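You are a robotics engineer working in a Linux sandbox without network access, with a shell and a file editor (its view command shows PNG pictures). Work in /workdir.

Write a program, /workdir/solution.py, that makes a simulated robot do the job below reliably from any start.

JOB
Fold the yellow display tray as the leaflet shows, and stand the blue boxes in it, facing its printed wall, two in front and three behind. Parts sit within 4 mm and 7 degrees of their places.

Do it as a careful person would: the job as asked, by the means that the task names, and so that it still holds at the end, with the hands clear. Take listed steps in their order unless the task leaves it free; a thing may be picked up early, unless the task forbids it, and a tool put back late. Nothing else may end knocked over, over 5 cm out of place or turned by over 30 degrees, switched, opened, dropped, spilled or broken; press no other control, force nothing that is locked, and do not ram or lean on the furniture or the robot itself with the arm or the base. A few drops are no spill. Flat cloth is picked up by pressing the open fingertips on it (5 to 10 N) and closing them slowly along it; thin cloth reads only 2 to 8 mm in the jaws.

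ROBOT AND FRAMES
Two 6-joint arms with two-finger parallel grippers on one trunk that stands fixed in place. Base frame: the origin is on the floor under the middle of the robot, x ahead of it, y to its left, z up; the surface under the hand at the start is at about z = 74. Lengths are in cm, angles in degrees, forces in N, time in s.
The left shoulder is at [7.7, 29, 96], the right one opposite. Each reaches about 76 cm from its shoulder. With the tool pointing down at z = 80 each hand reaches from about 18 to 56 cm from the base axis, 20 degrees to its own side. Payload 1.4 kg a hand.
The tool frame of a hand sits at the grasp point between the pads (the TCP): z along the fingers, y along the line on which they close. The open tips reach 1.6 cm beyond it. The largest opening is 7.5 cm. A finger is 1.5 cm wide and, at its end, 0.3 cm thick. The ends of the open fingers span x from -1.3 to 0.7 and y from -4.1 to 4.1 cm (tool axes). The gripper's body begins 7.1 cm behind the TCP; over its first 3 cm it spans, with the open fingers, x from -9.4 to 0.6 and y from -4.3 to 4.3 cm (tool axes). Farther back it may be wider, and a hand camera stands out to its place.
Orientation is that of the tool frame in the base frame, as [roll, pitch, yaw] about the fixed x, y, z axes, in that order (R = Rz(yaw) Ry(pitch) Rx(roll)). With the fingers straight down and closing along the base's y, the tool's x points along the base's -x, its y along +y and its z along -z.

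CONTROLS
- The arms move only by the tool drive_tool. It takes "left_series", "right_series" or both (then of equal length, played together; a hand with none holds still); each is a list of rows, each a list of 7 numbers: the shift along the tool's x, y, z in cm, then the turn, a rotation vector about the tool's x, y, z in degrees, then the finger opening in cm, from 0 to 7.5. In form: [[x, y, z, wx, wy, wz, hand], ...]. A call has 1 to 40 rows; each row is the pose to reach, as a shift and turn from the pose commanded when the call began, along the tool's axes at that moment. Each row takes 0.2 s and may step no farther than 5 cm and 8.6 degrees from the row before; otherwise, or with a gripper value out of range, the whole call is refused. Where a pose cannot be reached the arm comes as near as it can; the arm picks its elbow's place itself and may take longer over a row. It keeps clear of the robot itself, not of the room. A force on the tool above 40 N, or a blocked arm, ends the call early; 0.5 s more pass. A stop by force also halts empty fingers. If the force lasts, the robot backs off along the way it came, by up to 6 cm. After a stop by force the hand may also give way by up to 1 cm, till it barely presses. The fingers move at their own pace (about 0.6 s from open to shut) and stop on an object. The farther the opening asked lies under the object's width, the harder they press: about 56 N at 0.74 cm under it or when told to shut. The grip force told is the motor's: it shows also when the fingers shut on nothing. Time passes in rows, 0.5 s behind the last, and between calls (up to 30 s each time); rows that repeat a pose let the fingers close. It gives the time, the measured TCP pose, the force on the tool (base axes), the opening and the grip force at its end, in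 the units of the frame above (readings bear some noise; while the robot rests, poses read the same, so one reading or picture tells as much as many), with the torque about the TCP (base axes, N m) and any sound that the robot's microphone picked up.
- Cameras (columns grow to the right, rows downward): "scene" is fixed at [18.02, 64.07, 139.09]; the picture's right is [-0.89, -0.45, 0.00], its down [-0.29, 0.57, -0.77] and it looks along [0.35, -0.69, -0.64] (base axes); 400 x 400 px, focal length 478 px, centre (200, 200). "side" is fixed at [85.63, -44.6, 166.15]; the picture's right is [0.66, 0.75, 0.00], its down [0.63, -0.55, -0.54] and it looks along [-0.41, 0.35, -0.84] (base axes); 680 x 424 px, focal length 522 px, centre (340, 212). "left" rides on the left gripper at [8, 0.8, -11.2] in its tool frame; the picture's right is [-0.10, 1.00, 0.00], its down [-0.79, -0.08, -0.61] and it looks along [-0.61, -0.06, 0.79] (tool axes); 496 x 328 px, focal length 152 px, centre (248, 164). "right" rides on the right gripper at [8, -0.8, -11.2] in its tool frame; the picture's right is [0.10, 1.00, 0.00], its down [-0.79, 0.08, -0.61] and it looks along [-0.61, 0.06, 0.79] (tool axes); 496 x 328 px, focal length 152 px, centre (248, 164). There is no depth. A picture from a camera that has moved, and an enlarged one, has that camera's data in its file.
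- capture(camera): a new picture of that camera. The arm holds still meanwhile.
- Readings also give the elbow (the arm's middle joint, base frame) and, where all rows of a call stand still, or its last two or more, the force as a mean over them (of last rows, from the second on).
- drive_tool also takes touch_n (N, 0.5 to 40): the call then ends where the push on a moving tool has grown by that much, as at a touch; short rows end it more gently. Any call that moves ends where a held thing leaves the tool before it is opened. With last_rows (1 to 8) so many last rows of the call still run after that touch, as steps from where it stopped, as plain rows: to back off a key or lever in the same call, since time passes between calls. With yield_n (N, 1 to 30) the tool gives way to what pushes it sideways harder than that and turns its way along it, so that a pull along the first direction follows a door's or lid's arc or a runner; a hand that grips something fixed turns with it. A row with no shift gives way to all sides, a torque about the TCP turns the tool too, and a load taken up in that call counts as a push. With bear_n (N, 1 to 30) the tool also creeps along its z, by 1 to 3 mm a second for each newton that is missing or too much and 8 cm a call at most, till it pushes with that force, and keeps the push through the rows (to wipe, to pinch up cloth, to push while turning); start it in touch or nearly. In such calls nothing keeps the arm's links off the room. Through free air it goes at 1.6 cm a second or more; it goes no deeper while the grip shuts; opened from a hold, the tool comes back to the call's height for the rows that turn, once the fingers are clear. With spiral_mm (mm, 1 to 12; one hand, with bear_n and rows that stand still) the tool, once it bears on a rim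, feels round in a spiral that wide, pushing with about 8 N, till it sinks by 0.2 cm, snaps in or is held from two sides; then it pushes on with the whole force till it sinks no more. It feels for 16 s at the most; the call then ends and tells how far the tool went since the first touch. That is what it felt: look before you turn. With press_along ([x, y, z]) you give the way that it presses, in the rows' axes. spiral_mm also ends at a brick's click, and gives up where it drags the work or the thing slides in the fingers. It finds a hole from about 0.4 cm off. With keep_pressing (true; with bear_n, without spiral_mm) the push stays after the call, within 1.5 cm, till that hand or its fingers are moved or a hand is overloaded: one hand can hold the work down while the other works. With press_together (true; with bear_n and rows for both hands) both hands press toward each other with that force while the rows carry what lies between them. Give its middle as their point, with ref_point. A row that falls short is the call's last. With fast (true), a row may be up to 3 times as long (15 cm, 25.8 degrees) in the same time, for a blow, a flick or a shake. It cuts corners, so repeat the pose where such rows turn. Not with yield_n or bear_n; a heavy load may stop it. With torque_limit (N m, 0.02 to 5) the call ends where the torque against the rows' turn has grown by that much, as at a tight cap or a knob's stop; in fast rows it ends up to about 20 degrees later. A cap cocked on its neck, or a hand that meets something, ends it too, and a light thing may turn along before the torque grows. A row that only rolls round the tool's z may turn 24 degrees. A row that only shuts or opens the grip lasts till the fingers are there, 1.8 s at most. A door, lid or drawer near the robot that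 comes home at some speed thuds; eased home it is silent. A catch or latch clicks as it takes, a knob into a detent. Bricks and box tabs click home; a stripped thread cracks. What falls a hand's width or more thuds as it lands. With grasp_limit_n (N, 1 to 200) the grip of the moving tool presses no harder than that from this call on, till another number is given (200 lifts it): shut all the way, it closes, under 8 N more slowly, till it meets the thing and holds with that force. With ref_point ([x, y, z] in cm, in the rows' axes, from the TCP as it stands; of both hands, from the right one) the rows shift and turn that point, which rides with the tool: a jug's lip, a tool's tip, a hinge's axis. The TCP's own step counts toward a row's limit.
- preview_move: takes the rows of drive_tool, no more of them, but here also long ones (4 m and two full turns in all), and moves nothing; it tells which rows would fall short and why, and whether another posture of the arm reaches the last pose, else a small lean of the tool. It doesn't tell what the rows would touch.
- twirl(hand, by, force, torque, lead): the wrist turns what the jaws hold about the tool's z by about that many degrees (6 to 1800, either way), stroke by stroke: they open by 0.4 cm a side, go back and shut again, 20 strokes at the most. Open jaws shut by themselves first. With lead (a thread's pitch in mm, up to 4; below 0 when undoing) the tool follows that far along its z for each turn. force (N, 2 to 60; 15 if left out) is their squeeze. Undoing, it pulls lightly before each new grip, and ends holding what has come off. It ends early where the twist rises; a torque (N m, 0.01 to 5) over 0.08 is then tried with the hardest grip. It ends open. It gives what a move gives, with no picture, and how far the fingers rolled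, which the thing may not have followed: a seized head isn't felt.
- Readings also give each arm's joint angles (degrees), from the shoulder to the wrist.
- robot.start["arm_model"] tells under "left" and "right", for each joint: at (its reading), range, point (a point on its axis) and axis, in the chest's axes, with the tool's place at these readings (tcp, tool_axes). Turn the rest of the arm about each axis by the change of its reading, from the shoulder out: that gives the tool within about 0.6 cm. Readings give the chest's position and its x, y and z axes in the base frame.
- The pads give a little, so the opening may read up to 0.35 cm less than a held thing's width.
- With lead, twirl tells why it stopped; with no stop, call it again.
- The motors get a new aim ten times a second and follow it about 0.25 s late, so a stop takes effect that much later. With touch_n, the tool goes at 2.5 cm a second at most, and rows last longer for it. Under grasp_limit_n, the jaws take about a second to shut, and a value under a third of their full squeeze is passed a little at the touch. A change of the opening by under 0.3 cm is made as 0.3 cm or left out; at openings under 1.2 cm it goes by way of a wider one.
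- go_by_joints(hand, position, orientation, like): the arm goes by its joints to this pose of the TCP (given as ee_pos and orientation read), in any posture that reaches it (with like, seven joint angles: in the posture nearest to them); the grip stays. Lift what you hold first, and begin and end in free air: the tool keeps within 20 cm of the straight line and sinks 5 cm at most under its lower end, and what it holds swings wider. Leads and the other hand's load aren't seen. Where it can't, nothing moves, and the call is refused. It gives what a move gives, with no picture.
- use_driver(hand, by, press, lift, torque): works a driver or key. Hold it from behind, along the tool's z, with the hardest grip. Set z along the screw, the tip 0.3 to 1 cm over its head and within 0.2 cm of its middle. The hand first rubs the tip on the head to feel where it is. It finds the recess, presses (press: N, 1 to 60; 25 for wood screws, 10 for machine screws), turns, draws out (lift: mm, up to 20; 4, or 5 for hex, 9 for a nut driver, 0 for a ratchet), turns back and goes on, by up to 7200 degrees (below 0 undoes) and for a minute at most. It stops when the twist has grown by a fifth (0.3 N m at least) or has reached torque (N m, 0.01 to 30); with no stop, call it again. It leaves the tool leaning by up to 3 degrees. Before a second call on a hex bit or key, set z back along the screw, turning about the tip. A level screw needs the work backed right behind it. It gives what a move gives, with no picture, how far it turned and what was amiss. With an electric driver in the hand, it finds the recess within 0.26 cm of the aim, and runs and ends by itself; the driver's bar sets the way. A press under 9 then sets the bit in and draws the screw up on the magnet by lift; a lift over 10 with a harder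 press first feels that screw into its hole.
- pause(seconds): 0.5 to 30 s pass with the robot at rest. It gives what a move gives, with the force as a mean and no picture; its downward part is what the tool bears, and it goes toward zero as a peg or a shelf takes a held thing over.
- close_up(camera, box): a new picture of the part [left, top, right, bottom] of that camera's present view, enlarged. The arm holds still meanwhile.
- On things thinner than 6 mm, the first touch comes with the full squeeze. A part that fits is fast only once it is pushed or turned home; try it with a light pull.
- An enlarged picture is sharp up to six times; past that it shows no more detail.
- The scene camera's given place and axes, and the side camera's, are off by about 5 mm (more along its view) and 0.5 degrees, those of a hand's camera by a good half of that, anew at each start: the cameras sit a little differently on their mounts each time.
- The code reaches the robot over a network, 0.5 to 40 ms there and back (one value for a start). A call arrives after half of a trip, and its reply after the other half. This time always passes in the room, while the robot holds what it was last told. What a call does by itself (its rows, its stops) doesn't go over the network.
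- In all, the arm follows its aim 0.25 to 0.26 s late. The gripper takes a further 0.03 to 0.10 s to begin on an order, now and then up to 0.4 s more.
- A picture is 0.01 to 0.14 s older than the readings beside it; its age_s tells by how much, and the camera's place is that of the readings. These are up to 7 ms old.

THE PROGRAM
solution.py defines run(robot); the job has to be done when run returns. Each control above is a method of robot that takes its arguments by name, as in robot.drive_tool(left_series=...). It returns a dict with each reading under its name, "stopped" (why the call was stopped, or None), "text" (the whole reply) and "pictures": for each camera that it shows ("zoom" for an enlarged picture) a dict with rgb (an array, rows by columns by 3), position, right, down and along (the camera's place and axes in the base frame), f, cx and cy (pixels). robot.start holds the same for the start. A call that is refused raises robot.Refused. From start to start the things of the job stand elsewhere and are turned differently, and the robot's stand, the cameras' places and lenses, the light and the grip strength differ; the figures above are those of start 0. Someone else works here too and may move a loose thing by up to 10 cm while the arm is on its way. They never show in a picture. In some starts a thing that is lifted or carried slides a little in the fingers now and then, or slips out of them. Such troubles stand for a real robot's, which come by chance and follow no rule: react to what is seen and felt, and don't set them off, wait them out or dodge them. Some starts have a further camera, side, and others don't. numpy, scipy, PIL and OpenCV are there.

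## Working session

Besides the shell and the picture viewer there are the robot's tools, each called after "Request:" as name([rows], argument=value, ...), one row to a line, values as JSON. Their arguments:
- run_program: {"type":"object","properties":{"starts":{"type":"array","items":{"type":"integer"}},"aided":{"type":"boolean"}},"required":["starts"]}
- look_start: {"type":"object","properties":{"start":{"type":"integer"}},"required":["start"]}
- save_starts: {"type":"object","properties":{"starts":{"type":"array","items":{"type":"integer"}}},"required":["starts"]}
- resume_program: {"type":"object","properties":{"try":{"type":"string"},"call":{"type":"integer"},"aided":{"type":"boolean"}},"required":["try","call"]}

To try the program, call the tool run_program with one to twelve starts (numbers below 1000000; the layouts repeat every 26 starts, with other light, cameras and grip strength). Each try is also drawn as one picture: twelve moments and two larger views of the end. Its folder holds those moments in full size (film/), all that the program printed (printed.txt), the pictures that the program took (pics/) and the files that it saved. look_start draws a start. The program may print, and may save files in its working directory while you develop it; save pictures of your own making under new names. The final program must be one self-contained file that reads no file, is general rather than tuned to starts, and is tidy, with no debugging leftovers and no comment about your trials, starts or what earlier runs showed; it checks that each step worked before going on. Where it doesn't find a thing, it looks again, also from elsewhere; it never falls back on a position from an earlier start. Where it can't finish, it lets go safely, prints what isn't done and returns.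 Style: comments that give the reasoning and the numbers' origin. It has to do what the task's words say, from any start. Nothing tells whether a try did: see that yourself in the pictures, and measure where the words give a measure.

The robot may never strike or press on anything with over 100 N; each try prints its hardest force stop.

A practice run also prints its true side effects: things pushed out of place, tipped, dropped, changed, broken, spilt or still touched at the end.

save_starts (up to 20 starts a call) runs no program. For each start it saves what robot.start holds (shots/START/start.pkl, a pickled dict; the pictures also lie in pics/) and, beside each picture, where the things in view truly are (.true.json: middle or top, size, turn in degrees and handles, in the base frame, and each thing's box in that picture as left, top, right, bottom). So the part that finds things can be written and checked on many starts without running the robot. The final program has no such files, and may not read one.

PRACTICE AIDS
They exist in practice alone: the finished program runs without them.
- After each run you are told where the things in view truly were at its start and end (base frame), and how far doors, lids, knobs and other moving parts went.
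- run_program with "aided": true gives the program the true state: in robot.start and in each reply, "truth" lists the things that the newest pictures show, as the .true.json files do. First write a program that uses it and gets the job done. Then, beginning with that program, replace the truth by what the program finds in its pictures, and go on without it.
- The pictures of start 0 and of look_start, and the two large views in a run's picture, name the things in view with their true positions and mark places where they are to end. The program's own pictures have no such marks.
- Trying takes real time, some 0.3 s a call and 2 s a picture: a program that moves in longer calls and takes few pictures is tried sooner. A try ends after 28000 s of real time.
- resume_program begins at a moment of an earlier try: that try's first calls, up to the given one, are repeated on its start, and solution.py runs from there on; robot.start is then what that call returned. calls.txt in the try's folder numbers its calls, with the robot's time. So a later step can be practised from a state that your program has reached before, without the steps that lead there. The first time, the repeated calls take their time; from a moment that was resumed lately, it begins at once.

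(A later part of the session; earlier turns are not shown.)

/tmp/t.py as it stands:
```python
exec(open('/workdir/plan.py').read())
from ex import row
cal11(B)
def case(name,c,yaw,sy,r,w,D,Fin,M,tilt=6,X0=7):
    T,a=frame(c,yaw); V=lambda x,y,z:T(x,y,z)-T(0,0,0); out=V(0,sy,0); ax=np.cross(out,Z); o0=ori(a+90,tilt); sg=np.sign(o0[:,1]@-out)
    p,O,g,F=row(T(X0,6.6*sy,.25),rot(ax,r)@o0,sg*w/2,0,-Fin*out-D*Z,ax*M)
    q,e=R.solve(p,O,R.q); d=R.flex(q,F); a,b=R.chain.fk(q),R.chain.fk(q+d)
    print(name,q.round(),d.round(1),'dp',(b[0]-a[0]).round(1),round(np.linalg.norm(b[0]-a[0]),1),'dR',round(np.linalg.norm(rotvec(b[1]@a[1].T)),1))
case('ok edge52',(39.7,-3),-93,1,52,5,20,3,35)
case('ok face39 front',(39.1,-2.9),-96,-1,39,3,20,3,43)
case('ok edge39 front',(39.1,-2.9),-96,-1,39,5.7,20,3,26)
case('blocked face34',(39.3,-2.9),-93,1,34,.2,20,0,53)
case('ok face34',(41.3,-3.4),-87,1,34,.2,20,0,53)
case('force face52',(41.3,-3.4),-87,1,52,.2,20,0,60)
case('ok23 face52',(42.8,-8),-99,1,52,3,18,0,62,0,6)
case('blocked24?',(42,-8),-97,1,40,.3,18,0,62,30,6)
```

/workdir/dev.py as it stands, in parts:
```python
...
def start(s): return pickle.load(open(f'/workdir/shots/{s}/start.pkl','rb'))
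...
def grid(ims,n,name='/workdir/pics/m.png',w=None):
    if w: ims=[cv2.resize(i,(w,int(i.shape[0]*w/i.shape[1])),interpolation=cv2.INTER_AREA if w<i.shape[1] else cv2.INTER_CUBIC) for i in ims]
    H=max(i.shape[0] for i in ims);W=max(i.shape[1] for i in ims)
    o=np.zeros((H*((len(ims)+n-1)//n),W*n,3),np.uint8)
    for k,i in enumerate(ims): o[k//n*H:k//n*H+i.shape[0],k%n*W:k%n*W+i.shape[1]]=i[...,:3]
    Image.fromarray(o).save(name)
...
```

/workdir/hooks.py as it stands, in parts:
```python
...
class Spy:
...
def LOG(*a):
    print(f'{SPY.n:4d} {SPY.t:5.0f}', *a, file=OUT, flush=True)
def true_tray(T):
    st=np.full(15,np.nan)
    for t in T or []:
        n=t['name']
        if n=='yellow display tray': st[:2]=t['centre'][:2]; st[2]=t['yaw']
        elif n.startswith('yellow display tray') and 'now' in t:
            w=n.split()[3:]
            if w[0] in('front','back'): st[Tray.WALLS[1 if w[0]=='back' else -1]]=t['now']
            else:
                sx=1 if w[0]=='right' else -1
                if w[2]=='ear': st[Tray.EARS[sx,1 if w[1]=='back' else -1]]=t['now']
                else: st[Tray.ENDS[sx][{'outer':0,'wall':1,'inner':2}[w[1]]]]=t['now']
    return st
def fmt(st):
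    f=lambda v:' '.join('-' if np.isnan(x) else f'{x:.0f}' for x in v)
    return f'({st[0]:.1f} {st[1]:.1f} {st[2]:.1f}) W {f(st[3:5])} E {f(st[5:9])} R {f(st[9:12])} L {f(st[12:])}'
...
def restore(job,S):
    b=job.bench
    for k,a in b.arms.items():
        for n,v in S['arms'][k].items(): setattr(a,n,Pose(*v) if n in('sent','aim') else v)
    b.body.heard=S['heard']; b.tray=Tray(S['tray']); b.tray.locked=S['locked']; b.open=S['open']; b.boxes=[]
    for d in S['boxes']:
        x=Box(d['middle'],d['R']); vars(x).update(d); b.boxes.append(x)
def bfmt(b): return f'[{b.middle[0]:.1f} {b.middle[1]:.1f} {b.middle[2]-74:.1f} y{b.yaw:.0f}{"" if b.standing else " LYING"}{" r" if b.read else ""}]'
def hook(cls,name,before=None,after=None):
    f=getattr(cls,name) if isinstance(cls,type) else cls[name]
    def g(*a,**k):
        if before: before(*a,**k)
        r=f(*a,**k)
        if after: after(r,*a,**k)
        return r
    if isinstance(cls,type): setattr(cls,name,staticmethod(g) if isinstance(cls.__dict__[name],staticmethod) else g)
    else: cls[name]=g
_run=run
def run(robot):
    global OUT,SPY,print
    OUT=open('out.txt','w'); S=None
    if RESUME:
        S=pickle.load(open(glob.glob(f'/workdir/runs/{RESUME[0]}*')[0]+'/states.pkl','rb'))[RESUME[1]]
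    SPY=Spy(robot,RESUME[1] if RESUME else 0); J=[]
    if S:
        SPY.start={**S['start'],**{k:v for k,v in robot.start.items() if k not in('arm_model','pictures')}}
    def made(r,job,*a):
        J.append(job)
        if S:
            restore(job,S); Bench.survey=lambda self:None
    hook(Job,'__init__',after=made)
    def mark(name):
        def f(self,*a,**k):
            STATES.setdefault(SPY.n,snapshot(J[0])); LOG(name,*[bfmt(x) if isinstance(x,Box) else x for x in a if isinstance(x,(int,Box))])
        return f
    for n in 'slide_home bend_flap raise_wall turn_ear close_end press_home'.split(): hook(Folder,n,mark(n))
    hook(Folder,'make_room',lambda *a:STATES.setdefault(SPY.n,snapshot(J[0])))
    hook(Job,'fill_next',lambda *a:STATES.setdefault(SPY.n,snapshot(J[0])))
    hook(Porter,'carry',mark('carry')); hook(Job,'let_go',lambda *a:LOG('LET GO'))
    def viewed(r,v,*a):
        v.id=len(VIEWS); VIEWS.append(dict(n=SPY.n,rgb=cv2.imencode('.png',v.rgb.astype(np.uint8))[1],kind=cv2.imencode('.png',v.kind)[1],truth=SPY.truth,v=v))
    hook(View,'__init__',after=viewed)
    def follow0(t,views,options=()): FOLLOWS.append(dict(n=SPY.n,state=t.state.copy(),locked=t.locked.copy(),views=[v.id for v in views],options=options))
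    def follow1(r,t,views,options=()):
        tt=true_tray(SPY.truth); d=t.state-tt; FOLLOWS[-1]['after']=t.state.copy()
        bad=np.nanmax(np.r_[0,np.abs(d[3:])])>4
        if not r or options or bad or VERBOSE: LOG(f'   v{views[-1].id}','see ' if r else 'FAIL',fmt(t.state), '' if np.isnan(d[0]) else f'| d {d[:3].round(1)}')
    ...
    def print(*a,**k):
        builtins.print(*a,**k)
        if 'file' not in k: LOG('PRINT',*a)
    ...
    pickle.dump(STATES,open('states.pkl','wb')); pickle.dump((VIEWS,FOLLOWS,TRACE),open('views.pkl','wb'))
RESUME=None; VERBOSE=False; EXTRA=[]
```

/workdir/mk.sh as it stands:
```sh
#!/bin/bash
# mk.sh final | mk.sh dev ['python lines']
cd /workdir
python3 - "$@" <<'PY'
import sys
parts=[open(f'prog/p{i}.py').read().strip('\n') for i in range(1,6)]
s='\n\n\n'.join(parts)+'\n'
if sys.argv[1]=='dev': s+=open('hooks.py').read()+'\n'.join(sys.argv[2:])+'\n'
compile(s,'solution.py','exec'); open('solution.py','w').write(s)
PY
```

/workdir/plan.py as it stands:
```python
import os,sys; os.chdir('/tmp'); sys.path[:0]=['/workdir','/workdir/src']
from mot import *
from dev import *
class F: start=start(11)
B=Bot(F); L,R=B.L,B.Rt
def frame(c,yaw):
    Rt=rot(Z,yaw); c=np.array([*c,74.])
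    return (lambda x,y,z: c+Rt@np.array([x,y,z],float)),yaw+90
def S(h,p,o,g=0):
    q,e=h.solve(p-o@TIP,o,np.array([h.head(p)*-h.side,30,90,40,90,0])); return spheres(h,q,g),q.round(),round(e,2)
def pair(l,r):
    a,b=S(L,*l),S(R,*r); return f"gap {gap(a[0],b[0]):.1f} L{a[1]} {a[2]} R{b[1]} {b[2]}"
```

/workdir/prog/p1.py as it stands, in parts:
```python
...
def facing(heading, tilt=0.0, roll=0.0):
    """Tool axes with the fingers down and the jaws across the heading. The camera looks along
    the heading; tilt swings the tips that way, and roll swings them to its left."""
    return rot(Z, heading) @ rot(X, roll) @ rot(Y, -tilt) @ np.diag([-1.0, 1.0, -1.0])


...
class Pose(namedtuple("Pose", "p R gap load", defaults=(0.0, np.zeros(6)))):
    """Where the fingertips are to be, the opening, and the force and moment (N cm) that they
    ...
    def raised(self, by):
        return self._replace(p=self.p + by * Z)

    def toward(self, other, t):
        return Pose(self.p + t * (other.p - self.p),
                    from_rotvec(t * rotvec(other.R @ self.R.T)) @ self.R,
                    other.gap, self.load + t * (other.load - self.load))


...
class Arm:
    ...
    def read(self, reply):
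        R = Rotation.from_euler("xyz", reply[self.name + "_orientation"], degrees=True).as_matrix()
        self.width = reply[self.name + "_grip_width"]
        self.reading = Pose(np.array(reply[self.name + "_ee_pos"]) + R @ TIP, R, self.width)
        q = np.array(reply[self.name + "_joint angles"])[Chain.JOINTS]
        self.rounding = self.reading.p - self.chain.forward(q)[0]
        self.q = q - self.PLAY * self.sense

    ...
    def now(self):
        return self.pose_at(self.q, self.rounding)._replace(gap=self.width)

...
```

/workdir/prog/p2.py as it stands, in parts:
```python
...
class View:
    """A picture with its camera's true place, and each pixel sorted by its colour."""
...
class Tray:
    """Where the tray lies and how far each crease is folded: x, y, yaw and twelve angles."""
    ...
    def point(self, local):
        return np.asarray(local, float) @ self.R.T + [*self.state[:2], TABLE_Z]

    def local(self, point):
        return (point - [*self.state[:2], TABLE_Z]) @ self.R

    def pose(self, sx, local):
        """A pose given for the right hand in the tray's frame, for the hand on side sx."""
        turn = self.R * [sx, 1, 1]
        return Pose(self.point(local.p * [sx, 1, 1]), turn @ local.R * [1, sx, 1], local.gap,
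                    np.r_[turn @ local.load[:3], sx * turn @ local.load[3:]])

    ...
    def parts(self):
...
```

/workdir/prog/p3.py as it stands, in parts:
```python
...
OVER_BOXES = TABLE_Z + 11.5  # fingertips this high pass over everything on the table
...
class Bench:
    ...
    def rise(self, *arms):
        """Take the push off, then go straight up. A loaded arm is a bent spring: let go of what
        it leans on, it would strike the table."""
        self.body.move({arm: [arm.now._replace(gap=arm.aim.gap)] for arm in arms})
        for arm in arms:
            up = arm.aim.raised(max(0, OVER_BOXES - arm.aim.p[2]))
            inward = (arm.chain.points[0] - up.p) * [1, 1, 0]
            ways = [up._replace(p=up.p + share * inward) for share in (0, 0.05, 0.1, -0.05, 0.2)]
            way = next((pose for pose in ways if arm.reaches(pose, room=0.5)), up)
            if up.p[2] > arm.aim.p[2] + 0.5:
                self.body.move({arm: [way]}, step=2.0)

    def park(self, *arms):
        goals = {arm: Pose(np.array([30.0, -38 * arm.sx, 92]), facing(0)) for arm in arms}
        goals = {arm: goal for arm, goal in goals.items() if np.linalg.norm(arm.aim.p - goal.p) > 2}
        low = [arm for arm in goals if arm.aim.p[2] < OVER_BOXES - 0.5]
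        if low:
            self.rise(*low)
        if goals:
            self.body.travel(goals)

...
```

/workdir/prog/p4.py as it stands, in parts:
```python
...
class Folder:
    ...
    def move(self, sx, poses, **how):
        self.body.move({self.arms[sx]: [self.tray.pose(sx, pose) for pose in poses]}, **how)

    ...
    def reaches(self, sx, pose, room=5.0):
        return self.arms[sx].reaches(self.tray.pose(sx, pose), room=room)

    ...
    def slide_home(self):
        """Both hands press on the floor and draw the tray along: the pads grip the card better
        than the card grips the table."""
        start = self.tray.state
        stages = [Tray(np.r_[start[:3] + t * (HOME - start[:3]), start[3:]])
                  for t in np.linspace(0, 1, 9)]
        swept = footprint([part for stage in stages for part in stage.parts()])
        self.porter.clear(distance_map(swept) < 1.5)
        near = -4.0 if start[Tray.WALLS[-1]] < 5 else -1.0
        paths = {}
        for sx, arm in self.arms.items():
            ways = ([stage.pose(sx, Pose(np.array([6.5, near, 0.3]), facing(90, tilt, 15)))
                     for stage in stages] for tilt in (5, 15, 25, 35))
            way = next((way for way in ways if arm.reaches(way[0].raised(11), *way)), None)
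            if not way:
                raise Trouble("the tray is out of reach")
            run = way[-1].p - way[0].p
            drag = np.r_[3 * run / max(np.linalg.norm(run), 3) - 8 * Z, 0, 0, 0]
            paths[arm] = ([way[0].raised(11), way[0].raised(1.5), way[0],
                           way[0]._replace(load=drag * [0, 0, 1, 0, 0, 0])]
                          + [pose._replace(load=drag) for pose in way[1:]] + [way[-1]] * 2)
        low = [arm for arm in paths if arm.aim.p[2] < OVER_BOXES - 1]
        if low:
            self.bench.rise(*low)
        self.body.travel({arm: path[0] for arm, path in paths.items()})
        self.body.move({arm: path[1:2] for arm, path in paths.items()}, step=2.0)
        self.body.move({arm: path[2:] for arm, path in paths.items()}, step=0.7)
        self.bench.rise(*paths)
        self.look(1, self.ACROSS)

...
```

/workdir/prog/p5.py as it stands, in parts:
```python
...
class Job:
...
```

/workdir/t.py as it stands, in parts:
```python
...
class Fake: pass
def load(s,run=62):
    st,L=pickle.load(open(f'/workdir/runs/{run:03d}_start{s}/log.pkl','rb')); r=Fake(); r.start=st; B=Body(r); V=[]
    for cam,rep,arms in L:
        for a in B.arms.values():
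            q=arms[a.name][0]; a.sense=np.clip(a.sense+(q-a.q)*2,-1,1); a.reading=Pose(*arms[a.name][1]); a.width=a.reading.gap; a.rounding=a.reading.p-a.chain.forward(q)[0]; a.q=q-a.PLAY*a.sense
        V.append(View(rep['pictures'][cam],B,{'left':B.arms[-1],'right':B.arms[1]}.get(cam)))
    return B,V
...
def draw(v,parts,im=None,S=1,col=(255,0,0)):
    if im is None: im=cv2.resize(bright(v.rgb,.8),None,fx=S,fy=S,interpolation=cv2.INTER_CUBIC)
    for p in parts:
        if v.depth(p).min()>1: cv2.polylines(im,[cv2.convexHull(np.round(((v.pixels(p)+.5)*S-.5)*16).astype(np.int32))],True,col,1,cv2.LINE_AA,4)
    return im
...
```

Request:
run_program(starts=[0], aided=true)

```text
start 0: the program ran to its end; ended at 997 s after 569 calls; force stops 0; side effects: none; picture: runs/063_start0/film.png
truly, at the start (base frame, cm): yellow display tray middle [50.9, -3.4, 74.1], turned -59.0 degrees; cistern block box middle [43.1, 26.6, 78.1], turned -28.0 degrees; cistern block box middle [53.5, 29.0, 78.1], turned -102.0 degrees; cistern block box middle [38.4, -32.9, 78.1], turned -128.0 degrees; cistern block box middle [46.3, -30.3, 78.1], turned -74.0 degrees; cistern block box middle [68.0, -26.2, 78.1], turned 79.0 degrees; yellow display tray left inner wall middle [40.6, 13.6, 74.1], turned to 0.0 degrees (shut 90.0, open 0.0); yellow display tray left front ear middle [35.6, 3.7, 74.1], turned to 0.0 degrees (shut 90.0, open 0.0); yellow display tray left wall top middle [42.1, 11.1, 74.1], turned to 0.0 degrees (shut 90.0, open 0.0); yellow display tray left outer wall middle [43.7, 8.6, 74.1], turned to 0.0 degrees (shut 90.0, open 0.0); yellow display tray left back ear middle [51.7, 13.5, 74.1], turned to 0.0 degrees (shut 90.0, open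 0.0); yellow display tray front wall middle [42.8, -8.4, 74.1], turned to 0.0 degrees (shut 90.0, open 0.0); yellow display tray back wall middle [59.1, 1.6, 74.1], turned to 0.0 degrees (shut 90.0, open 0.0); yellow display tray right front ear middle [50.2, -20.3, 74.1], turned to 0.0 degrees (shut 90.0, open 0.0); yellow display tray right outer wall middle [58.2, -15.4, 74.1], turned to 0.0 degrees (shut 90.0, open 0.0)
truly, at the end (base frame, cm): yellow display tray middle [37.2, -0.8, 74.1], turned -88.0 degrees; cistern block box middle [43.1, 26.6, 78.1], turned -28.0 degrees; cistern block box middle [53.5, 29.0, 78.1], turned -102.0 degrees; cistern block box middle [38.4, -32.9, 78.1], turned -128.0 degrees; cistern block box middle [50.7, -32.4, 78.1], turned 176.0 degrees; cistern block box middle [68.0, -26.2, 78.1], turned 79.0 degrees; yellow display tray right inner wall middle [38.0, -20.7, 74.2], turned to -0.0 degrees (shut 90.0, open 0.0); yellow display tray left inner wall middle [36.4, 19.1, 74.2], turned to -0.0 degrees (shut 90.0, open 0.0); yellow display tray right wall top middle [37.9, -17.8, 74.2], turned to -0.0 degrees (shut 90.0, open 0.0); yellow display tray left wall top middle [36.5, 16.1, 74.2], turned to -0.0 degrees (shut 90.0, open 0.0); yellow display tray right front ear middle [28.4, -15.3, 74.2], turned to 0.0 degrees (shut 90.0, open 0.0); yellow display tray right outer wall middle [37.8, -14.8, 74.2], turned to 0.0 degrees (shut 90.0, open 0.0); yellow display tray left outer wall middle [36.6, 13.1, 74.2], turned to 0.1 degrees (shut 90.0, open 0.0); yellow display tray left front ear middle [27.2, 12.8, 74.2], turned to 0.0 degrees (shut 90.0, open 0.0); yellow display tray left back ear middle [46.0, 13.6, 74.2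], turned to 0.0 degrees (shut 90.0, open 0.0); yellow display tray right back ear middle [47.2, -14.5, 74.2], turned to 0.0 degrees (shut 90.0, open 0.0)
truly, parts that move: yellow display tray left inner wall turns from 90 (shut) to 0 (open) degrees: 0 at the start, 0 to 0 on the way, -0 at the end; yellow display tray left front ear turns from 90 (shut) to 0 (open) degrees: 0 at the start, 0 to 0 on the way, 0 at the end; yellow display tray left wall top turns from 90 (shut) to 0 (open) degrees: 0 at the start, 0 to 0 on the way, -0 at the end; yellow display tray left outer wall turns from 90 (shut) to 0 (open) degrees: 0 at the start, 0 to 0.1 on the way, 0.1 at the end; yellow display tray left back ear turns from 90 (shut) to 0 (open) degrees: 0 at the start, 0 to 0 on the way, 0 at the end; yellow display tray front wall turns from 90 (shut) to 0 (open) degrees: 0 at the start, 0 to 0 on the way, 0 at the end; yellow display tray back wall turns from 90 (shut) to 0 (open) degrees: 0 at the start, 0 to 0.1 on the way, 0 at the end; yellow display tray right front ear turns from 90 (shut) to 0 (open) degrees: 0 at the start, 0 to 0 on the way, 0 at the end
creasing an end flap: the tray would not slide; looking again
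creasing an end flap: the tray would not slide; looking again
creasing an end flap: the tray would not slide; looking again
creasing an end flap: the tray would not slide; looking again
creasing an end flap: the tray would not slide; looking again
creasing an end flap: the tray would not slide; looking again
creasing an end flap: the tray would not slide; looking again
creasing an end flap: the tray would not slide; looking again
Not done: creasing an end flap and all after it: the tray would not slide
```

```bash
cd /workdir && head -30 runs/063_start0/out.txt; tail -3 runs/063_start0/out.txt
```

```text
  38    51 calibrate True
  38    51    v17 see  (50.0 -3.0 -57.8) W -0 -0 E -0 -0 0 0 R -0 -0 0 L -0 0 0 | d [-0.9  0.4  1.2]
  38    51 boxes [67.4 -25.5 4.1 y-100] [45.6 -29.9 4.1 y-71] [52.0 29.4 4.1 y-101] [41.7 26.9 4.1 y152] [37.9 -32.6 4.1 y-127]
  38    51 slide_home
  38    51 carry [45.6 -29.9 4.1 y-71]
  41    64    v18 measure True [ 20.76 -17.91] -15.2  true [ 20.69 -17.8 ] -15.0
  53    84    v20 measure True [ 24.55 -15.48] -124.2 r true [ 24.75 -15.11] -125.0
  62   105    v21 see  (37.4 -1.0 -80.0) W -0 -0 E -1 -0 -0 0 R 0 0 0 L -0 0 0 | d [-1.   0.2  1. ]
  62   105 slide_home
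  70   119    v22 see  (37.0 -0.8 -82.6) W -1 -0 E -1 -0 -0 0 R 0 0 0 L 0 0 0 | d [-1.   0.2  1.4]
  70   119 slide_home
  78   133    v23 see  (37.0 -0.8 -83.1) W -1 -1 E -1 -0 0 1 R -0 0 0 L 0 0 0 | d [-1.   0.2  0.9]
  78   133 slide_home
  86   147    v24 see  (36.9 -0.7 -83.5) W -1 -0 E -1 -0 0 1 R -0 0 0 L 0 0 0 | d [-1.   0.2  1.5]
  86   147 slide_home
  94   161    v25 see  (36.8 -0.7 -83.9) W -2 -0 E -1 -0 0 1 R -0 0 0 L 0 0 0 | d [-1.   0.2  1.1]
  94   161 slide_home
 102   175    v26 see  (36.7 -0.7 -84.1) W -2 -1 E -1 -0 0 0 R -0 0 0 L 0 0 0 | d [-1.   0.2  0.9]
 102   175 PRINT creasing an end flap: the tray would not slide; looking again
 102   175 LET GO
 118   202    v32 see  (36.7 -0.8 -84.1) W -1 -1 E -1 -0 0 0 R -0 0 0 L -0 0 0 | d [-1.   0.1  0.9]
 118   202 boxes [67.4 -25.5 4.1 y-100] [49.9 -32.0 4.1 y178 r] [52.0 29.4 4.1 y-101] [41.7 26.9 4.1 y152] [37.9 -32.6 4.1 y-127]
 118   202 slide_home
 126   218    v33 see  (36.7 -0.7 -84.1) W -1 -1 E -1 -0 0 0 R -0 0 0 L 0 0 0 | d [-1.   0.2  0.9]
 126   218 slide_home
 134   232    v34 see  (36.7 -0.7 -84.1) W -1 -0 E -1 -0 0 1 R -0 0 1 L 0 0 1 | d [-1.   0.2  0.9]
 134   232 slide_home
 142   246    v35 see  (36.5 -0.7 -84.5) W -2 -1 E -1 -0 -0 0 R -0 0 1 L -0 0 0 | d [-1.1  0.2  1.5]
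 142   246 slide_home
 150   260    v36 see  (36.5 -0.7 -84.8) W -2 -0 E -1 -0 0 0 R -0 0 1 L 0 0 1 | d [-1.   0.2  1.2]
 566   990 PRINT Not done: creasing an end flap and all after it: the tray would not slide
 566   990 LET GO
 569   997 END cpu 31
```

```bash
cd /workdir && cat >> t.py <<'EOF'
import glob
def rdir(r): return glob.glob(f'/workdir/runs/{r}*')[0]
def loadrun(r):
    VV,F,TR=pickle.load(open(rdir(r)+'/views.pkl','rb')); V=[]
    for d in VV:
        v=View.__new__(View); vars(v).update(d); v.rgb=cv2.imdecode(d['rgb'],1).astype(np.float32); v.kind=cv2.imdecode(d['kind'],0)
        if v.hand: v.hand=Pose(*v.hand)
        V.append(v)
    return V,F,TR
_h=open('/workdir/hooks.py').read(); exec(_h[_h.index('def true_tray'):_h.index('def hook')])
def loadjob(r,n=-1):
    S=pickle.load(open(rdir(r)+'/states.pkl','rb'))[n]; f=Fake(); f.start=S['start']; f.Refused=KeyError
    J=Job(f); restore(J,S); return J
def trace(r,a,b,sides=(1,-1)):
    """fingertips in the true tray's frame (gauge taken from the first follow)"""
    V,F,TR=loadrun(r); J=loadjob(r); est=Tray(F[0]['after'][:3]); tru=Tray(true_tray(V[F[0]['views'][-1]].truth)[:3])
    for n,t,stop,rep,T in TR:
        if a<=n<=b:
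            st=true_tray(T); s=f'{n} {t:.0f} {fmt(st)}'
            for sx in sides:
                arm=J.bench.arms[sx]; arm.read(rep); p=tru.point(est.local(arm.now.p))
                s+=f' | {Tray(st[:3]).local(p).round(1)} w{arm.width:.2f} F{np.round(rep[arm.name+"_wrist_force"]).astype(int)}'
            print(s,(stop or '')[:40])
EOF
python3 -c "
from t import *
trace('063',55,70)"
```

```text
55 88 (50.9 -3.4 -59.0) W 0 0 E 0 - 0 - R 0 0 0 L 0 0 0 | [ 6.2 -3.8  1.8] w0.00 F[0 0 1] | [-6.3 -4.5  1.7] w0.00 F[ 3 -2  0] 
56 97 (38.5 -1.2 -81.0) W 0 - E 0 - 0 0 R 0 0 0 L 0 0 -0 | [ 6.2 -6.1  0.3] w0.00 F[4 0 6] | [-7.4 -3.9  0.2] w0.00 F[ 6 -2  5] 
57 99 (38.4 -1.2 -81.0) W 0 - E 0 - 0 0 R 0 0 0 L 0 0 -0 | [ 6.1 -5.9  0.4] w0.00 F[ 2  0 -1] | [-7.4 -3.7  0.3] w0.00 F[-1  2  2] 
58 100 (38.4 -1.2 -81.0) W 0 - E 0 - 0 0 R 0 0 0 L 0 0 -0 | [ 6.4 -5.8  0.4] w0.00 F[ 1  2 -2] | [-7.7 -3.6  0.4] w0.00 F[1 0 0] 
59 101 (38.4 -1.2 -81.0) W 0 0 E 0 - 0 0 R 0 0 - L 0 0 -0 | [ 6.4 -5.9 11.5] w0.00 F[-1  0 -2] | [-7.7 -3.7  0.4] w0.00 F[ 1 -1 -1] 
60 103 (38.4 -1.2 -81.0) W 0 - E 0 - 0 0 R 0 0 -0 L 0 0 -0 | [ 6.4 -5.9 11.5] w0.00 F[-2  0 -3] | [-7.6 -3.6 11.5] w0.00 F[ 0  0 -2] 
61 105 (38.4 -1.2 -81.0) W 0 - E 0 - 0 0 R 0 0 -0 L 0 0 -0 | [14.  -4.3 14.9] w0.00 F[-4  0 -1] | [-7.6 -3.6 11.5] w0.00 F[ 0  0 -1] 
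63 107 (38.4 -1.2 -81.0) W 0 - E 0 - 0 0 R 0 0 -0 L 0 0 -0 | [ 6.4 -4.1 11.1] w0.00 F[ 0 -1  1] | [-6.5 -4.2 11.1] w0.00 F[ 3 -2  0] 
64 108 (38.4 -1.2 -81.0) W 0 - E 0 0 0 - R 0 0 -0 L 0 0 -0 | [ 6.4 -4.1  1.7] w0.00 F[0 0 2] | [-6.5 -4.3  1.7] w0.00 F[-2  1  2] 
65 113 (38.0 -1.0 -84.0) W 0 - E 0 - 0 0 R 0 0 -0 L 0 0 -0 | [ 6.2 -5.2  0.4] w0.00 F[1 0 0] | [-6.5 -3.7  0.3] w0.00 F[-1  0  0] 
66 114 (38.0 -1.0 -84.0) W 0 - E 0 - 0 0 R 0 0 -0 L 0 0 -0 | [ 6.4 -5.1  0.4] w0.00 F[ 2  1 -1] | [-6.5 -3.9  0.3] w0.00 F[-2  1  1] 
67 116 (38.0 -1.0 -84.0) W 0 0 E 0 - 0 0 R 0 0 - L 0 0 -0 | [ 6.6 -5.1 11.4] w0.00 F[-2 -2 -2] | [-6.5 -3.9  0.4] w0.00 F[-2  2  0] 
68 118 (38.0 -1.0 -84.0) W 0 - E 0 - 0 0 R 0 0 -0 L 0 0 -0 | [ 6.6 -5.1 11.4] w0.00 F[-1  0 -2] | [-6.5 -3.7 11.6] w0.00 F[-2  0 -2] 
69 119 (38.0 -1.0 -84.0) W 0 - E 0 0 0 - R 0 0 -0 L 0 0 -0 | [14.4  0.1 12.9] w0.00 F[-2  0 -1] | [-6.5 -3.7 11.6] w0.00 F[ 0 -1 -1] 
```

```bash
cd /workdir && python3 - <<'EOF'
s=open('prog/p4.py').read()
s=s.replace('''        """Both hands press on the floor and draw the tray along: the pads grip the card better
        than the card grips the table."""''','''        """Both hands press on the card and draw it along: the pads grip it better than it grips
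        the table. To turn it they have to be far apart, on the end walls where those lie flat."""''')
s=s.replace('''            ways = ([stage.pose(sx, Pose(np.array([6.5, near, 0.3]), facing(90, tilt, 15)))
                     for stage in stages] for tilt in (5, 15, 25, 35))''','''            spot = np.array([14.0 if start[Tray.ENDS[sx][0]] < 10 else 7.0, near, 0.3])
            ways = ([stage.pose(sx, Pose(spot, facing(90, tilt, 10))) for stage in stages]
                    for tilt in (5, 15, 25, 35))''')
s=s.replace("drag = np.r_[3 * run / max(np.linalg.norm(run), 3) - 8 * Z, 0, 0, 0]","drag = np.r_[3 * run / max(np.linalg.norm(run), 0.7) - 8 * Z, 0, 0, 0]")
open('prog/p4.py','w').write(s)
s=open('prog/p3.py').read()
old=s[s.index("        for arm in arms:\n            up = arm.aim.raised"):s.index("    def park(self")]
new='''        paths = {}
        for arm in arms:
            up = arm.aim.raised(max(0, OVER_BOXES - arm.aim.p[2]))
            inward = (arm.chain.points[0] - up.p) * [1, 1, 0]
            ways = [up._replace(p=up.p + share * inward) for share in (0, 0.05, 0.1, -0.05, 0.2)]
            way = next((pose for pose in ways if arm.reaches(pose, room=0.5)), up)
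            paths[arm] = [arm.aim.toward(up, 0.2), way]
        self.body.move(paths, step=2.0)

'''
s=s.replace(old,new)
open('prog/p3.py','w').write(s)
s=open('hooks.py').read()
s=s.replace("hook(Job,'let_go',lambda *a:LOG('LET GO'))","hook(Job,'let_go',letgo)")
s=s.replace("_run=run\n","""GONE=[0]
def letgo(*a):
    LOG('LET GO'); GONE[0]+=1
    if GONE[0]>MAXGO: raise RuntimeError('dev: too many troubles')
_run=run
""")
s=s.replace("RESUME=None;","RESUME=None; MAXGO=4;")
open('hooks.py','w').write(s)
EOF
./mk.sh dev 'VERBOSE=True'
```

```text
(no output)
```

Request:
run_program(starts=[0,1], aided=true)

```text
start 0: the program ran to its end; ended at 107 s after 63 calls; force stops 0; side effects: offer tray right side is still touched; offer tray left roll is still touched; offer tray left inner is still touched; picture: runs/064_start0/film.png
truly, at the start (base frame, cm): yellow display tray middle [50.9, -3.4, 74.1], turned -59.0 degrees; cistern block box middle [43.1, 26.6, 78.1], turned -28.0 degrees; cistern block box middle [53.5, 29.0, 78.1], turned -102.0 degrees; cistern block box middle [38.4, -32.9, 78.1], turned -128.0 degrees; cistern block box middle [46.3, -30.3, 78.1], turned -74.0 degrees; cistern block box middle [68.0, -26.2, 78.1], turned 79.0 degrees; yellow display tray left inner wall middle [40.6, 13.6, 74.1], turned to 0.0 degrees (shut 90.0, open 0.0); yellow display tray left front ear middle [35.6, 3.7, 74.1], turned to 0.0 degrees (shut 90.0, open 0.0); yellow display tray left wall top middle [42.1, 11.1, 74.1], turned to 0.0 degrees (shut 90.0, open 0.0); yellow display tray left outer wall middle [43.7, 8.6, 74.1], turned to 0.0 degrees (shut 90.0, open 0.0); yellow display tray left back ear middle [51.7, 13.5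, 74.1], turned to 0.0 degrees (shut 90.0, open 0.0); yellow display tray front wall middle [42.8, -8.4, 74.1], turned to 0.0 degrees (shut 90.0, open 0.0); yellow display tray back wall middle [59.1, 1.6, 74.1], turned to 0.0 degrees (shut 90.0, open 0.0); yellow display tray right front ear middle [50.2, -20.3, 74.1], turned to 0.0 degrees (shut 90.0, open 0.0); yellow display tray right outer wall middle [58.2, -15.4, 74.1], turned to 0.0 degrees (shut 90.0, open 0.0)
truly, at the end (base frame, cm): yellow display tray middle [37.5, -1.7, 74.2], turned -88.0 degrees; cistern block box middle [43.1, 26.6, 78.1], turned -28.0 degrees; cistern block box middle [53.5, 29.0, 78.1], turned -102.0 degrees; cistern block box middle [38.4, -32.9, 78.1], turned -128.0 degrees; cistern block box middle [50.6, -32.4, 78.1], turned 177.0 degrees; cistern block box middle [68.0, -26.2, 78.1], turned 79.0 degrees; yellow display tray right front ear middle [28.4, -16.0, 74.2], turned to 0.0 degrees (shut 90.0, open 0.0); yellow display tray left front ear middle [27.6, 12.2, 74.2], turned to 0.0 degrees (shut 90.0, open 0.0); yellow display tray right outer wall middle [37.8, -15.6, 74.1], turned to -0.0 degrees (shut 90.0, open 0.0); yellow display tray left wall top middle [37.0, 15.3, 74.1], turned to 0.0 degrees (shut 90.0, open 0.0); yellow display tray right wall top middle [37.9, -18.6, 74.1], turned to 0.1 degrees (shut 90.0, open 0.0); yellow display tray left inner wall middle [36.9, 18.3, 74.1], turned to 0.0 degrees (shut 90.0, open 0.0); yellow display tray left outer wall middle [37.1, 12.3, 74.2], turned to -0.0 degrees (shut 90.0, open 0.0); yellow display tray right inner wall middle [38.0, -21.6, 74.2], turned to -0.0 degrees (shut 90.0, open 0.0); yellow display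 tray front wall middle [27.9, -1.9, 74.2], turned to 0.0 degrees (shut 90.0, open 0.0); yellow display tray right back ear middle [47.3, -15.5, 74.2], turned to 0.0 degrees (shut 90.0, open 0.0)
truly, parts that move: yellow display tray left inner wall turns from 90 (shut) to 0 (open) degrees: 0 at the start, 0 to 0 on the way, 0 at the end; yellow display tray left front ear turns from 90 (shut) to 0 (open) degrees: 0 at the start, 0 to 0 on the way, 0 at the end; yellow display tray left wall top turns from 90 (shut) to 0 (open) degrees: 0 at the start, 0 to 0.1 on the way, 0 at the end; yellow display tray left outer wall turns from 90 (shut) to 0 (open) degrees: 0 at the start, 0 to 0 on the way, -0 at the end; yellow display tray left back ear turns from 90 (shut) to 0 (open) degrees: 0 at the start, 0 to 0 on the way, 0 at the end; yellow display tray front wall turns from 90 (shut) to 0 (open) degrees: 0 at the start, 0 to 0 on the way, 0 at the end; yellow display tray back wall turns from 90 (shut) to 0 (open) degrees: 0 at the start, 0 to 0 on the way, 0 at the end; yellow display tray right front ear turns from 90 (shut) to 0 (open) degrees: 0 at the start, 0 to 0 on the way, 0 at the end
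creasing an end flap: out of reach; looking again
Not done: out of reach

start 1: the program ran to its end; ended at 762 s after 388 calls; force stops 0; side effects: offer tray is still touched; offer tray front is still touched; picture: runs/064_start1/film.png
truly, at the start (base frame, cm): yellow display tray middle [47.0, 3.7, 74.1], turned -101.0 degrees; cistern block box middle [37.1, 22.8, 78.1], turned 41.0 degrees; cistern block box middle [50.3, 31.1, 78.1], turned -17.0 degrees; cistern block box middle [39.3, -25.6, 78.1], turned -124.0 degrees; cistern block box middle [47.9, -28.9, 78.1], turned -101.0 degrees; cistern block box middle [60.4, -25.0, 78.1], turned 83.0 degrees; yellow display tray left front ear middle [40.6, 19.4, 74.1], turned to 0.0 degrees (shut 90.0, open 0.0); yellow display tray right front ear middle [35.0, -8.2, 74.1], turned to 0.0 degrees (shut 90.0, open 0.0); yellow display tray right inner wall middle [43.0, -15.8, 74.1], turned to 0.0 degrees (shut 90.0, open 0.0); yellow display tray right wall top middle [43.6, -12.9, 74.1], turned to 0.0 degrees (shut 90.0, open 0.0); yellow display tray front wall middle [37.6, 5.6, 74.1], turned to 0.0 degrees (shut 90.0, open 0.0); yellow display tray right outer wall middle [44.2, -10.0, 74.1], turned to 0.0 degrees (shut 90.0, open 0.0); yellow display tray left outer wall middle [49.8, 17.5, 74.1], turned to 0.0 degrees (shut 90.0, open 0.0); yellow display tray left wall top middle [50.4, 20.4, 74.1], turned to 0.0 degrees (shut 90.0, open 0.0); yellow display tray left inner wall middle [51.0, 23.3, 74.1], turned to 0.0 degrees (shut 90.0, open 0.0); yellow display tray right back ear middle [53.5, -11.9, 74.1], turned to 0.0 degrees (shut 90.0, open 0.0)
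truly, at the end (base frame, cm): yellow display tray middle [37.6, -1.1, 74.1], turned -97.0 degrees; cistern block box middle [31.1, 28.2, 78.1], turned -4.0 degrees; cistern block box middle [58.1, -10.5, 78.1], turned -157.0 degrees; cistern block box middle [26.9, -40.6, 78.1], turned -119.0 degrees; cistern block box middle [53.1, -30.4, 78.1], turned 179.0 degrees; cistern block box middle [60.4, -25.0, 78.1], turned 83.0 degrees; yellow display tray left outer wall middle [39.3, 12.8, 74.2], turned to 0.6 degrees (shut 90.0, open 0.0); yellow display tray right front ear middle [27.0, -14.0, 75.5], turned to 0.0 degrees (shut 90.0, open 0.0); yellow display tray front wall middle [28.5, 0.0, 75.6], turned to 31.8 degrees (shut 90.0, open 0.0); yellow display tray left wall top middle [39.7, 15.8, 74.2], turned to -0.2 degrees (shut 90.0, open 0.0); yellow display tray left back ear middle [47.4, 11.7, 76.6], turned to -20.4 degrees (shut 90.0, open 0.0); yellow display tray back wall middle [44.7, -1.9, 76.8], turned to 84.7 degrees (shut 90.0, open 0.0); yellow display tray left inner wall middle [40.0, 18.3, 75.6], turned to 32.8 degrees (shut 90.0, open 0.0); yellow display tray left front ear middle [30.3, 14.0, 75.5], turned to 0.4 degrees (shut 90.0, open 0.0); yellow display tray right outer wall middle [36.0, -15.0, 74.2], turned to 0.2 degrees (shut 90.0, open 0.0); yellow display tray right wall top middle [35.6, -18.0, 74.2], turned to 1.0 degrees (shut 90.0, open 0.0)
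truly, parts that move: yellow display tray left front ear turns from 90 (shut) to 0 (open) degrees: 0 at the start, 0 to 0.4 on the way, 0.4 at the end; yellow display tray right front ear turns from 90 (shut) to 0 (open) degrees: 0 at the start, 0 to 0.1 on the way, 0 at the end; yellow display tray right inner wall turns from 90 (shut) to 0 (open) degrees: 0 at the start, -0.1 to 63.6 on the way, 29.4 at the end; yellow display tray right wall top turns from 90 (shut) to 0 (open) degrees: 0 at the start, 0 to 6 on the way, 1 at the end; yellow display tray front wall turns from 90 (shut) to 0 (open) degrees: 0 at the start, 0 to 34.9 on the way, 31.8 at the end; yellow display tray right outer wall turns from 90 (shut) to 0 (open) degrees: 0 at the start, -1 to 0.7 on the way, 0.2 at the end; yellow display tray left outer wall turns from 90 (shut) to 0 (open) degrees: 0 at the start, 0 to 0.9 on the way, 0.6 at the end; yellow display tray left wall top turns from 90 (shut) to 0 (open) degrees: 0 at the start, -0.2 to 2 on the way, -0.2 at the end
raising a long wall: a long wall did not come upright in the jaws; looking again
raising a long wall: a long wall did not come upright in the jaws; looking again
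raising a long wall: a long wall did not come upright in the jaws; looking again
raising a long wall: a long wall did not come upright in the jaws; looking again
raising a long wall: a long wall did not come upright in the jaws; looking again
```

```bash
cd /workdir; cat runs/064_start0/out.txt | tail -8; cat runs/064_start1/out.txt | cut -c1-170 | head -90
```

```text
  File "solution.py", line 298, in move
    self.send(arms, [[arm.command(q, pose) for arm, q, pose in row] for row in plan], grip)
    ~~~~~~~~~^^^^^^^^^^^^^^^^^^^^^^^^^^^^^^^^^^^^^^^^^^^^^^^^^^^^^^^^^^^^^^^^^^^^^^^^^^^^^^
  File "solution.py", line 330, in send
    raise Trouble(why)
<run_path>.Trouble: out of reach

  63   106 END cpu 6
  38    52 calibrate True
  38    52    v17 see  (46.2 3.5 -101.8) W -0 -1 E -0 0 -0 -0 R -0 0 0 L 0 0 0 | d [-0.8 -0.2 -0.8]
  38    52 boxes [59.5 -25.3 4.1 y-98] [47.0 -29.2 4.1 y-102] [38.4 -25.8 4.1 y-125] [36.3 22.5 4.1 y-139] [49.7 30.9 4.1 y-16]
  38    52 slide_home
  38    52 carry [38.4 -25.8 4.1 y-125]
  41    62    v18 measure True [30.39 -1.78] -21.8 r true [30.23 -1.97] -23.0
  48    74    v19 slid [ 0.25  0.   -0.22] [ 0.    2.74 -0.  ]
  53    80    v20 measure True [ 35.54 -11.76] -15.1 r true [ 35.35 -12.08] -17.0
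  53    80 carry [36.3 22.5 4.1 y-139]
  56    87    v21 measure True [-16.73 -13.52] 141.4 r true [-16.86 -13.36] 142.0
  58    90    v22 measure True [-16.59 -13.57] 142.2 r true [-16.86 -13.36] 142.0
  65   102    v23 slid [-0.21 -0.   -0.18] [ 0.   -1.86  0.  ]
  70   108    v24 measure True [-20.75 -20.39] 95.7 r true [-21.02 -20.28] 97.0
  77   126    v25 see  (37.4 -0.7 -95.4) W -0 -1 E -0 0 -0 0 R 0 0 0 L -0 0 0 | d [-0.8 -0.1 -0.4]
  77   126 carry [49.7 30.9 4.1 y-16]
  80   134    v26 measure True [-32.75   9.4 ] 74.9  true [-32.63   9.29] 78.0
  92   153    v28 measure True [ 8.43 20.49] -68.2  true [ 8.13 20.69] -62.0
  92   153 carry [47.0 -29.2 4.1 y-102]
  95   162    v29 measure True [27.48 12.16] -4.6  true [27.35 12.13] -6.0
 102   173    v30 slid [ 0.27  0.   -0.15] [ 0.    3.43 -0.  ]
 107   179    v31 measure True [28.29 17.46] -84.8 r true [28.39 17.44] -86.0
 107   179 bend_flap 1
 116   200    v32 see  (37.5 -0.5 -95.2) W -0 0 E -0 0 0 1 R 1 0 15 L 1 0 0 | d [-0.7 -0.2 -0.2]
 116   200 bend_flap 1
 125   218    v33 see  (37.6 0.1 -95.0) W -0 1 E -0 0 0 1 R 0 -0 21 L 1 0 0 | d [-0.7 -0.2 -0. ]
 125   218        true (38.3 0.3 -95.0) W 0 0 E 0 0 0 - R -0 1 30 L - 0 -0
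 125   218 bend_flap -1
 134   238    v34 see  (37.4 -0.4 -95.1) W -0 1 E 0 1 0 1 R 3 1 22 L 1 0 11 | d [-0.8 -0.3 -0.1]
 134   238        true (38.2 -0.1 -95.0) W - - E 0 0 0 0 R -0 1 30 L 0 0 15
 134   238 bend_flap -1
 143   257    v35 see  (37.4 -1.1 -95.3) W -0 1 E 0 1 0 1 R 3 1 22 L 1 0 29 | d [-0.7 -0.3 -0.3]
 143   257        true (38.1 -0.8 -95.0) W - - E 0 0 0 0 R -0 1 30 L 0 -0 33
 143   257 raise_wall 1
 155   284    v36 see  (37.4 -1.0 -95.3) W -0 12 E 0 1 0 1 R 4 2 23 L 1 0 29 | d [-0.7 -0.2 -0.3]
 155   284        true (38.1 -0.8 -95.0) W 0 12 E - - 0 0 R 0 1 30 L 0 -0 33
 155   284 raise_wall 1
 164   304    v37 see  (37.2 -1.0 -96.3) W -0 16 E 0 1 0 1 R 4 2 23 L 1 0 29 | d [-0.7 -0.2 -0.3]
 164   304        true (37.9 -0.8 -96.0) W 0 29 E - - 0 0 R 0 1 30 L 0 -0 33
 164   304 raise_wall 1
 173   324    v38 see  (37.2 -1.1 -96.5) W -0 45 E 0 0 0 1 R 4 2 23 L 1 0 29 | d [-0.7 -0.3 -0.5]
 173   324        true (37.9 -0.8 -96.0) W 0 43 E - - 0 0 R 0 1 30 L 1 -0 33
 173   324 carry [27.5 -28.9 4.1 y-117 r]
 178   334    v39 measure True [28.06 -6.23] -19.9 r true [28.74 -6.53] -22.0
 185   345    v40 slid [-0.37  0.    0.06] [-0.  -7.4 -0. ]
 190   351    v41 measure True [29.97 -8.33] -19.5 r true [29.83 -8.33] -21.0
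 190   351 raise_wall 1
 201   381    v42 see  (36.7 -1.3 -98.0) W -0 68 E 0 -0 0 1 R 4 2 23 L 1 0 29 | d [-0.7 -0.2 -0. ]
 201   381        true (37.4 -1.1 -98.0) W 1 67 E - -0 0 -0 R 1 - 30 L 1 -0 33
 201   381 raise_wall 1
 213   399    v43 see  (36.3 -1.3 -99.6) W -0 87 E 0 -20 0 -15 R 4 2 23 L 1 0 29 | d [-0.8 -0.2 -0.6]
 213   399        true (37.1 -1.1 -99.0) W 1 85 E - -20 0 -20 R 0 - 30 L 0 -0 33
 213   399 carry [25.5 -29.9 4.1 y-116 r]
 218   409    v44 measure True [29.99 -5.81] -17.2 r true [29.81 -6.01] -18.0
 230   427    v46 measure True [40.79 -3.65] -18.5 r true [40.61 -3.9 ] -20.0
 230   427 raise_wall -1
 242   454    v47 see  (36.4 -1.3 -99.6) W 31 87 E -0 -20 0 -15 R 4 3 24 L 1 0 29 | d [-0.7 -0.2 -0.6]
 242   454        true (37.1 -1.1 -99.0) W 13 85 E - - 0 -20 R 0 1 30 L 0 -0 33
 242   454 raise_wall -1
 244   462 PRINT raising a long wall: a long wall did not come upright in the jaws; looking again
 244   462 LET GO
 262   497    v53 see  (36.7 -1.5 -98.9) W 30 87 E -1 -20 0 -16 R 5 3 24 L 0 0 29 | d [-0.5 -0.4  0.1]
 262   497        true (37.2 -1.1 -99.0) W 13 85 E - - 0 -20 R - 1 30 L 1 -0 33
 288   540    v65 see  (36.3 -1.2 -99.2) W 29 87 E -1 -21 -1 -20 R 2 3 24 L 1 1 30 | d [-0.9 -0.1 -0.2]
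 288   540        true (37.2 -1.1 -99.0) W 13 85 E - -20 0 -20 R - 1 30 L 1 -0 33
 288   540 boxes [59.5 -25.3 4.1 y-98] [52.2 -30.5 4.1 y180 r] [30.5 28.0 4.1 y-6 r] [57.1 -11.1 4.1 y-164] [25.8 -40.4 4.1 y-119]
 288   540 raise_wall -1
 293   558 PRINT raising a long wall: a long wall did not come upright in the jaws; looking again
 293   558 LET GO
 311   593    v71 see  (36.7 -1.5 -98.5) W 27 88 E -2 -21 -2 -19 R 4 3 24 L 1 1 30 | d [-0.6 -0.4 -0.5]
 311   593        true (37.3 -1.1 -98.0) W 14 85 E - - 0 -20 R - 1 29 L 1 -0 33
 311   593 boxes [59.5 -25.3 4.1 y-98] [52.2 -30.5 4.1 y180 r] [30.5 28.0 4.1 y-6 r] [57.1 -11.1 4.1 y-164] [25.9 -40.7 4.1 y-117]
 311   593 raise_wall -1
 316   612 PRINT raising a long wall: a long wall did not come upright in the jaws; looking again
 316   612 LET GO
 334   646    v77 see  (36.8 -1.5 -97.8) W 24 89 E -3 -21 -2 -19 R 4 3 24 L 1 0 29 | d [-0.6 -0.4  0.2]
 334   646        true (37.4 -1.1 -98.0) W 15 85 E - - 0 -20 R - 1 29 L 1 -0 33
 334   646 boxes [59.5 -25.3 4.1 y-98] [52.2 -30.5 4.1 y180 r] [30.5 28.0 4.1 y-6 r] [57.1 -11.1 4.1 y-164] [25.9 -40.6 4.1 y-121]
 334   646 raise_wall -1
 339   666 PRINT raising a long wall: a long wall did not come upright in the jaws; looking again
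 339   666 LET GO
 357   700    v83 see  (36.9 -1.5 -97.4) W 21 88 E -3 -21 -3 -19 R 4 3 24 L 1 0 29 | d [-0.7 -0.4 -0.4]
 357   700        true (37.6 -1.1 -97.0) W 15 85 E - - 0 -20 R - 1 29 L 1 -0 33
 383   744    v95 see  (36.7 -1.3 -97.5) W 21 87 E -3 -21 -2 -21 R 2 3 24 L 1 1 29 | d [-0.9 -0.2 -0.5]
 383   744        true (37.6 -1.1 -97.0) W 15 85 E - - 0 -20 R 0 1 29 L 1 -0 33
 383   744 boxes [59.5 -25.3 4.1 y-98] [52.2 -30.5 4.1 y180 r] [30.5 28.0 4.1 y-6 r] [57.1 -11.1 4.1 y-164] [25.8 -40.7 4.1 y-119]
 383   744 raise_wall -1
 388   762 PRINT raising a long wall: a long wall did not come upright in the jaws; looking again
 388   762 LET GO
 388   762 Traceback (most recent call last):
  File "solution.py", line 1574, in until
```

```bash
cd /workdir && grep -B3 -A1 TEXT runs/064_start0/out.txt | cut -c1-260; python3 -c "
from t import *
trace('064_start0',54,63)
V,F,TR=loadrun('064_start1')
ims=[]
for i in (33,35,37,42,47,43):
    f=[f for f in F if f['views'][-1]==i][0]
    ims.append(draw(V[i],Tray(f['after']).parts()))
grid(ims,3)
"
```

```text
  38    51 carry [45.7 -29.8 4.1 y-72]
  41    64    v18 measure True [ 20.74 -17.93] -15.3  true [ 20.69 -17.8 ] -15.0
  53    84    v20 measure True [ 24.53 -15.61] -123.4 r true [ 24.7  -15.19] -124.0
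  57    99    TEXT right hand out of reach, approached as far as the arm can: row 7 (row 7: the arm would meet the robot's body; short by 0.5 cm and 1.0 degrees)
  57    99 PRINT creasing an end flap: out of reach; looking again
  57    99 LET GO
  60   103    TEXT right hand out of reach, approached as far as the arm can: row 1 (row 1: the arm would meet the robot's body; short by 0.4 cm and 0.0 degrees)
  60   103 PRINT Not done: out of reach
  60   103 LET GO
  63   106    TEXT right hand out of reach, approached as far as the arm can: row 2 (row 2: the arm would meet the robot's body; short by 0.5 cm and 1.0 degrees)
  63   106 Traceback (most recent call last):
54 87 (50.9 -3.4 -59.0) W - - E 0 0 0 0 R 0 0 0 L 0 0 0 | [13.9 -3.6 10.9] w2.08 F[-6 -1 -2] | [-13.7  -4.2  11.4] w0.00 F[-1  2  0] 
55 89 (50.9 -3.4 -59.0) W - - E 0 0 0 0 R 0 0 0 L 0 0 0 | [13.8 -3.9  1.8] w0.00 F[2 0 0] | [-13.9  -4.4   1.7] w0.00 F[0 1 3] 
56 98 (40.6 -2.4 -85.0) W 0 - E 0 - 0 0 R -0 0 -0 L -0 0 -0 | [13.7 -5.3  0.3] w0.00 F[ 5 -1  6] | [-15.   -4.4   0.1] w0.00 F[ 4 -4  6] 
57 99 (38.5 -2.2 -90.0) W 0 - E 0 - 0 0 R -0 0 -0 L -0 0 -0 | [13.6 -5.5  0.3] w0.00 F[5 0 7] | [-15.1  -4.5   0.2] w0.00 F[ 4 -3  5] 
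58 101 (38.3 -2.1 -90.0) W 0 - E 0 - 0 0 R -0 0 -0 L -0 0 -0 | [13.7 -5.6  0.3] w0.00 F[5 1 6] | [-15.1  -4.4   0.1] w0.00 F[ 3 -4  5] 
59 102 (38.1 -2.0 -90.0) W 0 - E 0 - 0 0 R -0 0 -0 L -0 0 -0 | [13.7 -5.5  0.3] w0.00 F[4 1 6] | [-15.1  -4.5   0.2] w0.00 F[ 3 -5  4] 
60 103 (38.0 -2.0 -90.0) W 0 - E 0 - 0 0 R -0 0 -0 L -0 0 -0 | [13.7 -5.4  0.3] w0.00 F[3 0 5] | [-15.3  -4.7   0.2] w0.00 F[ 4 -4  4] 
61 104 (38.0 -1.9 -90.0) W 0 - E 0 - 0 0 R -0 0 -0 L -0 0 -0 | [13.8 -5.5  0.3] w0.00 F[4 0 7] | [-15.2  -4.7   0.2] w0.00 F[ 4 -4  4] 
62 106 (37.7 -1.8 -89.0) W 0 - E 0 0 0 - R -0 0 -0 L -0 0 -0 | [13.7 -5.5  0.3] w0.00 F[5 0 6] | [-16.3  -5.7   0.2] w0.00 F[ 2 -1  2] 
63 106 (37.5 -1.7 -88.0) W 0 - E 0 0 0 - R -0 0 -0 L -0 0 0 | [13.6 -5.6  0.3] w0.00 F[4 0 5] | [-17.2  -6.1   0.2] w0.00 F[ 1 -2 -1] 
```

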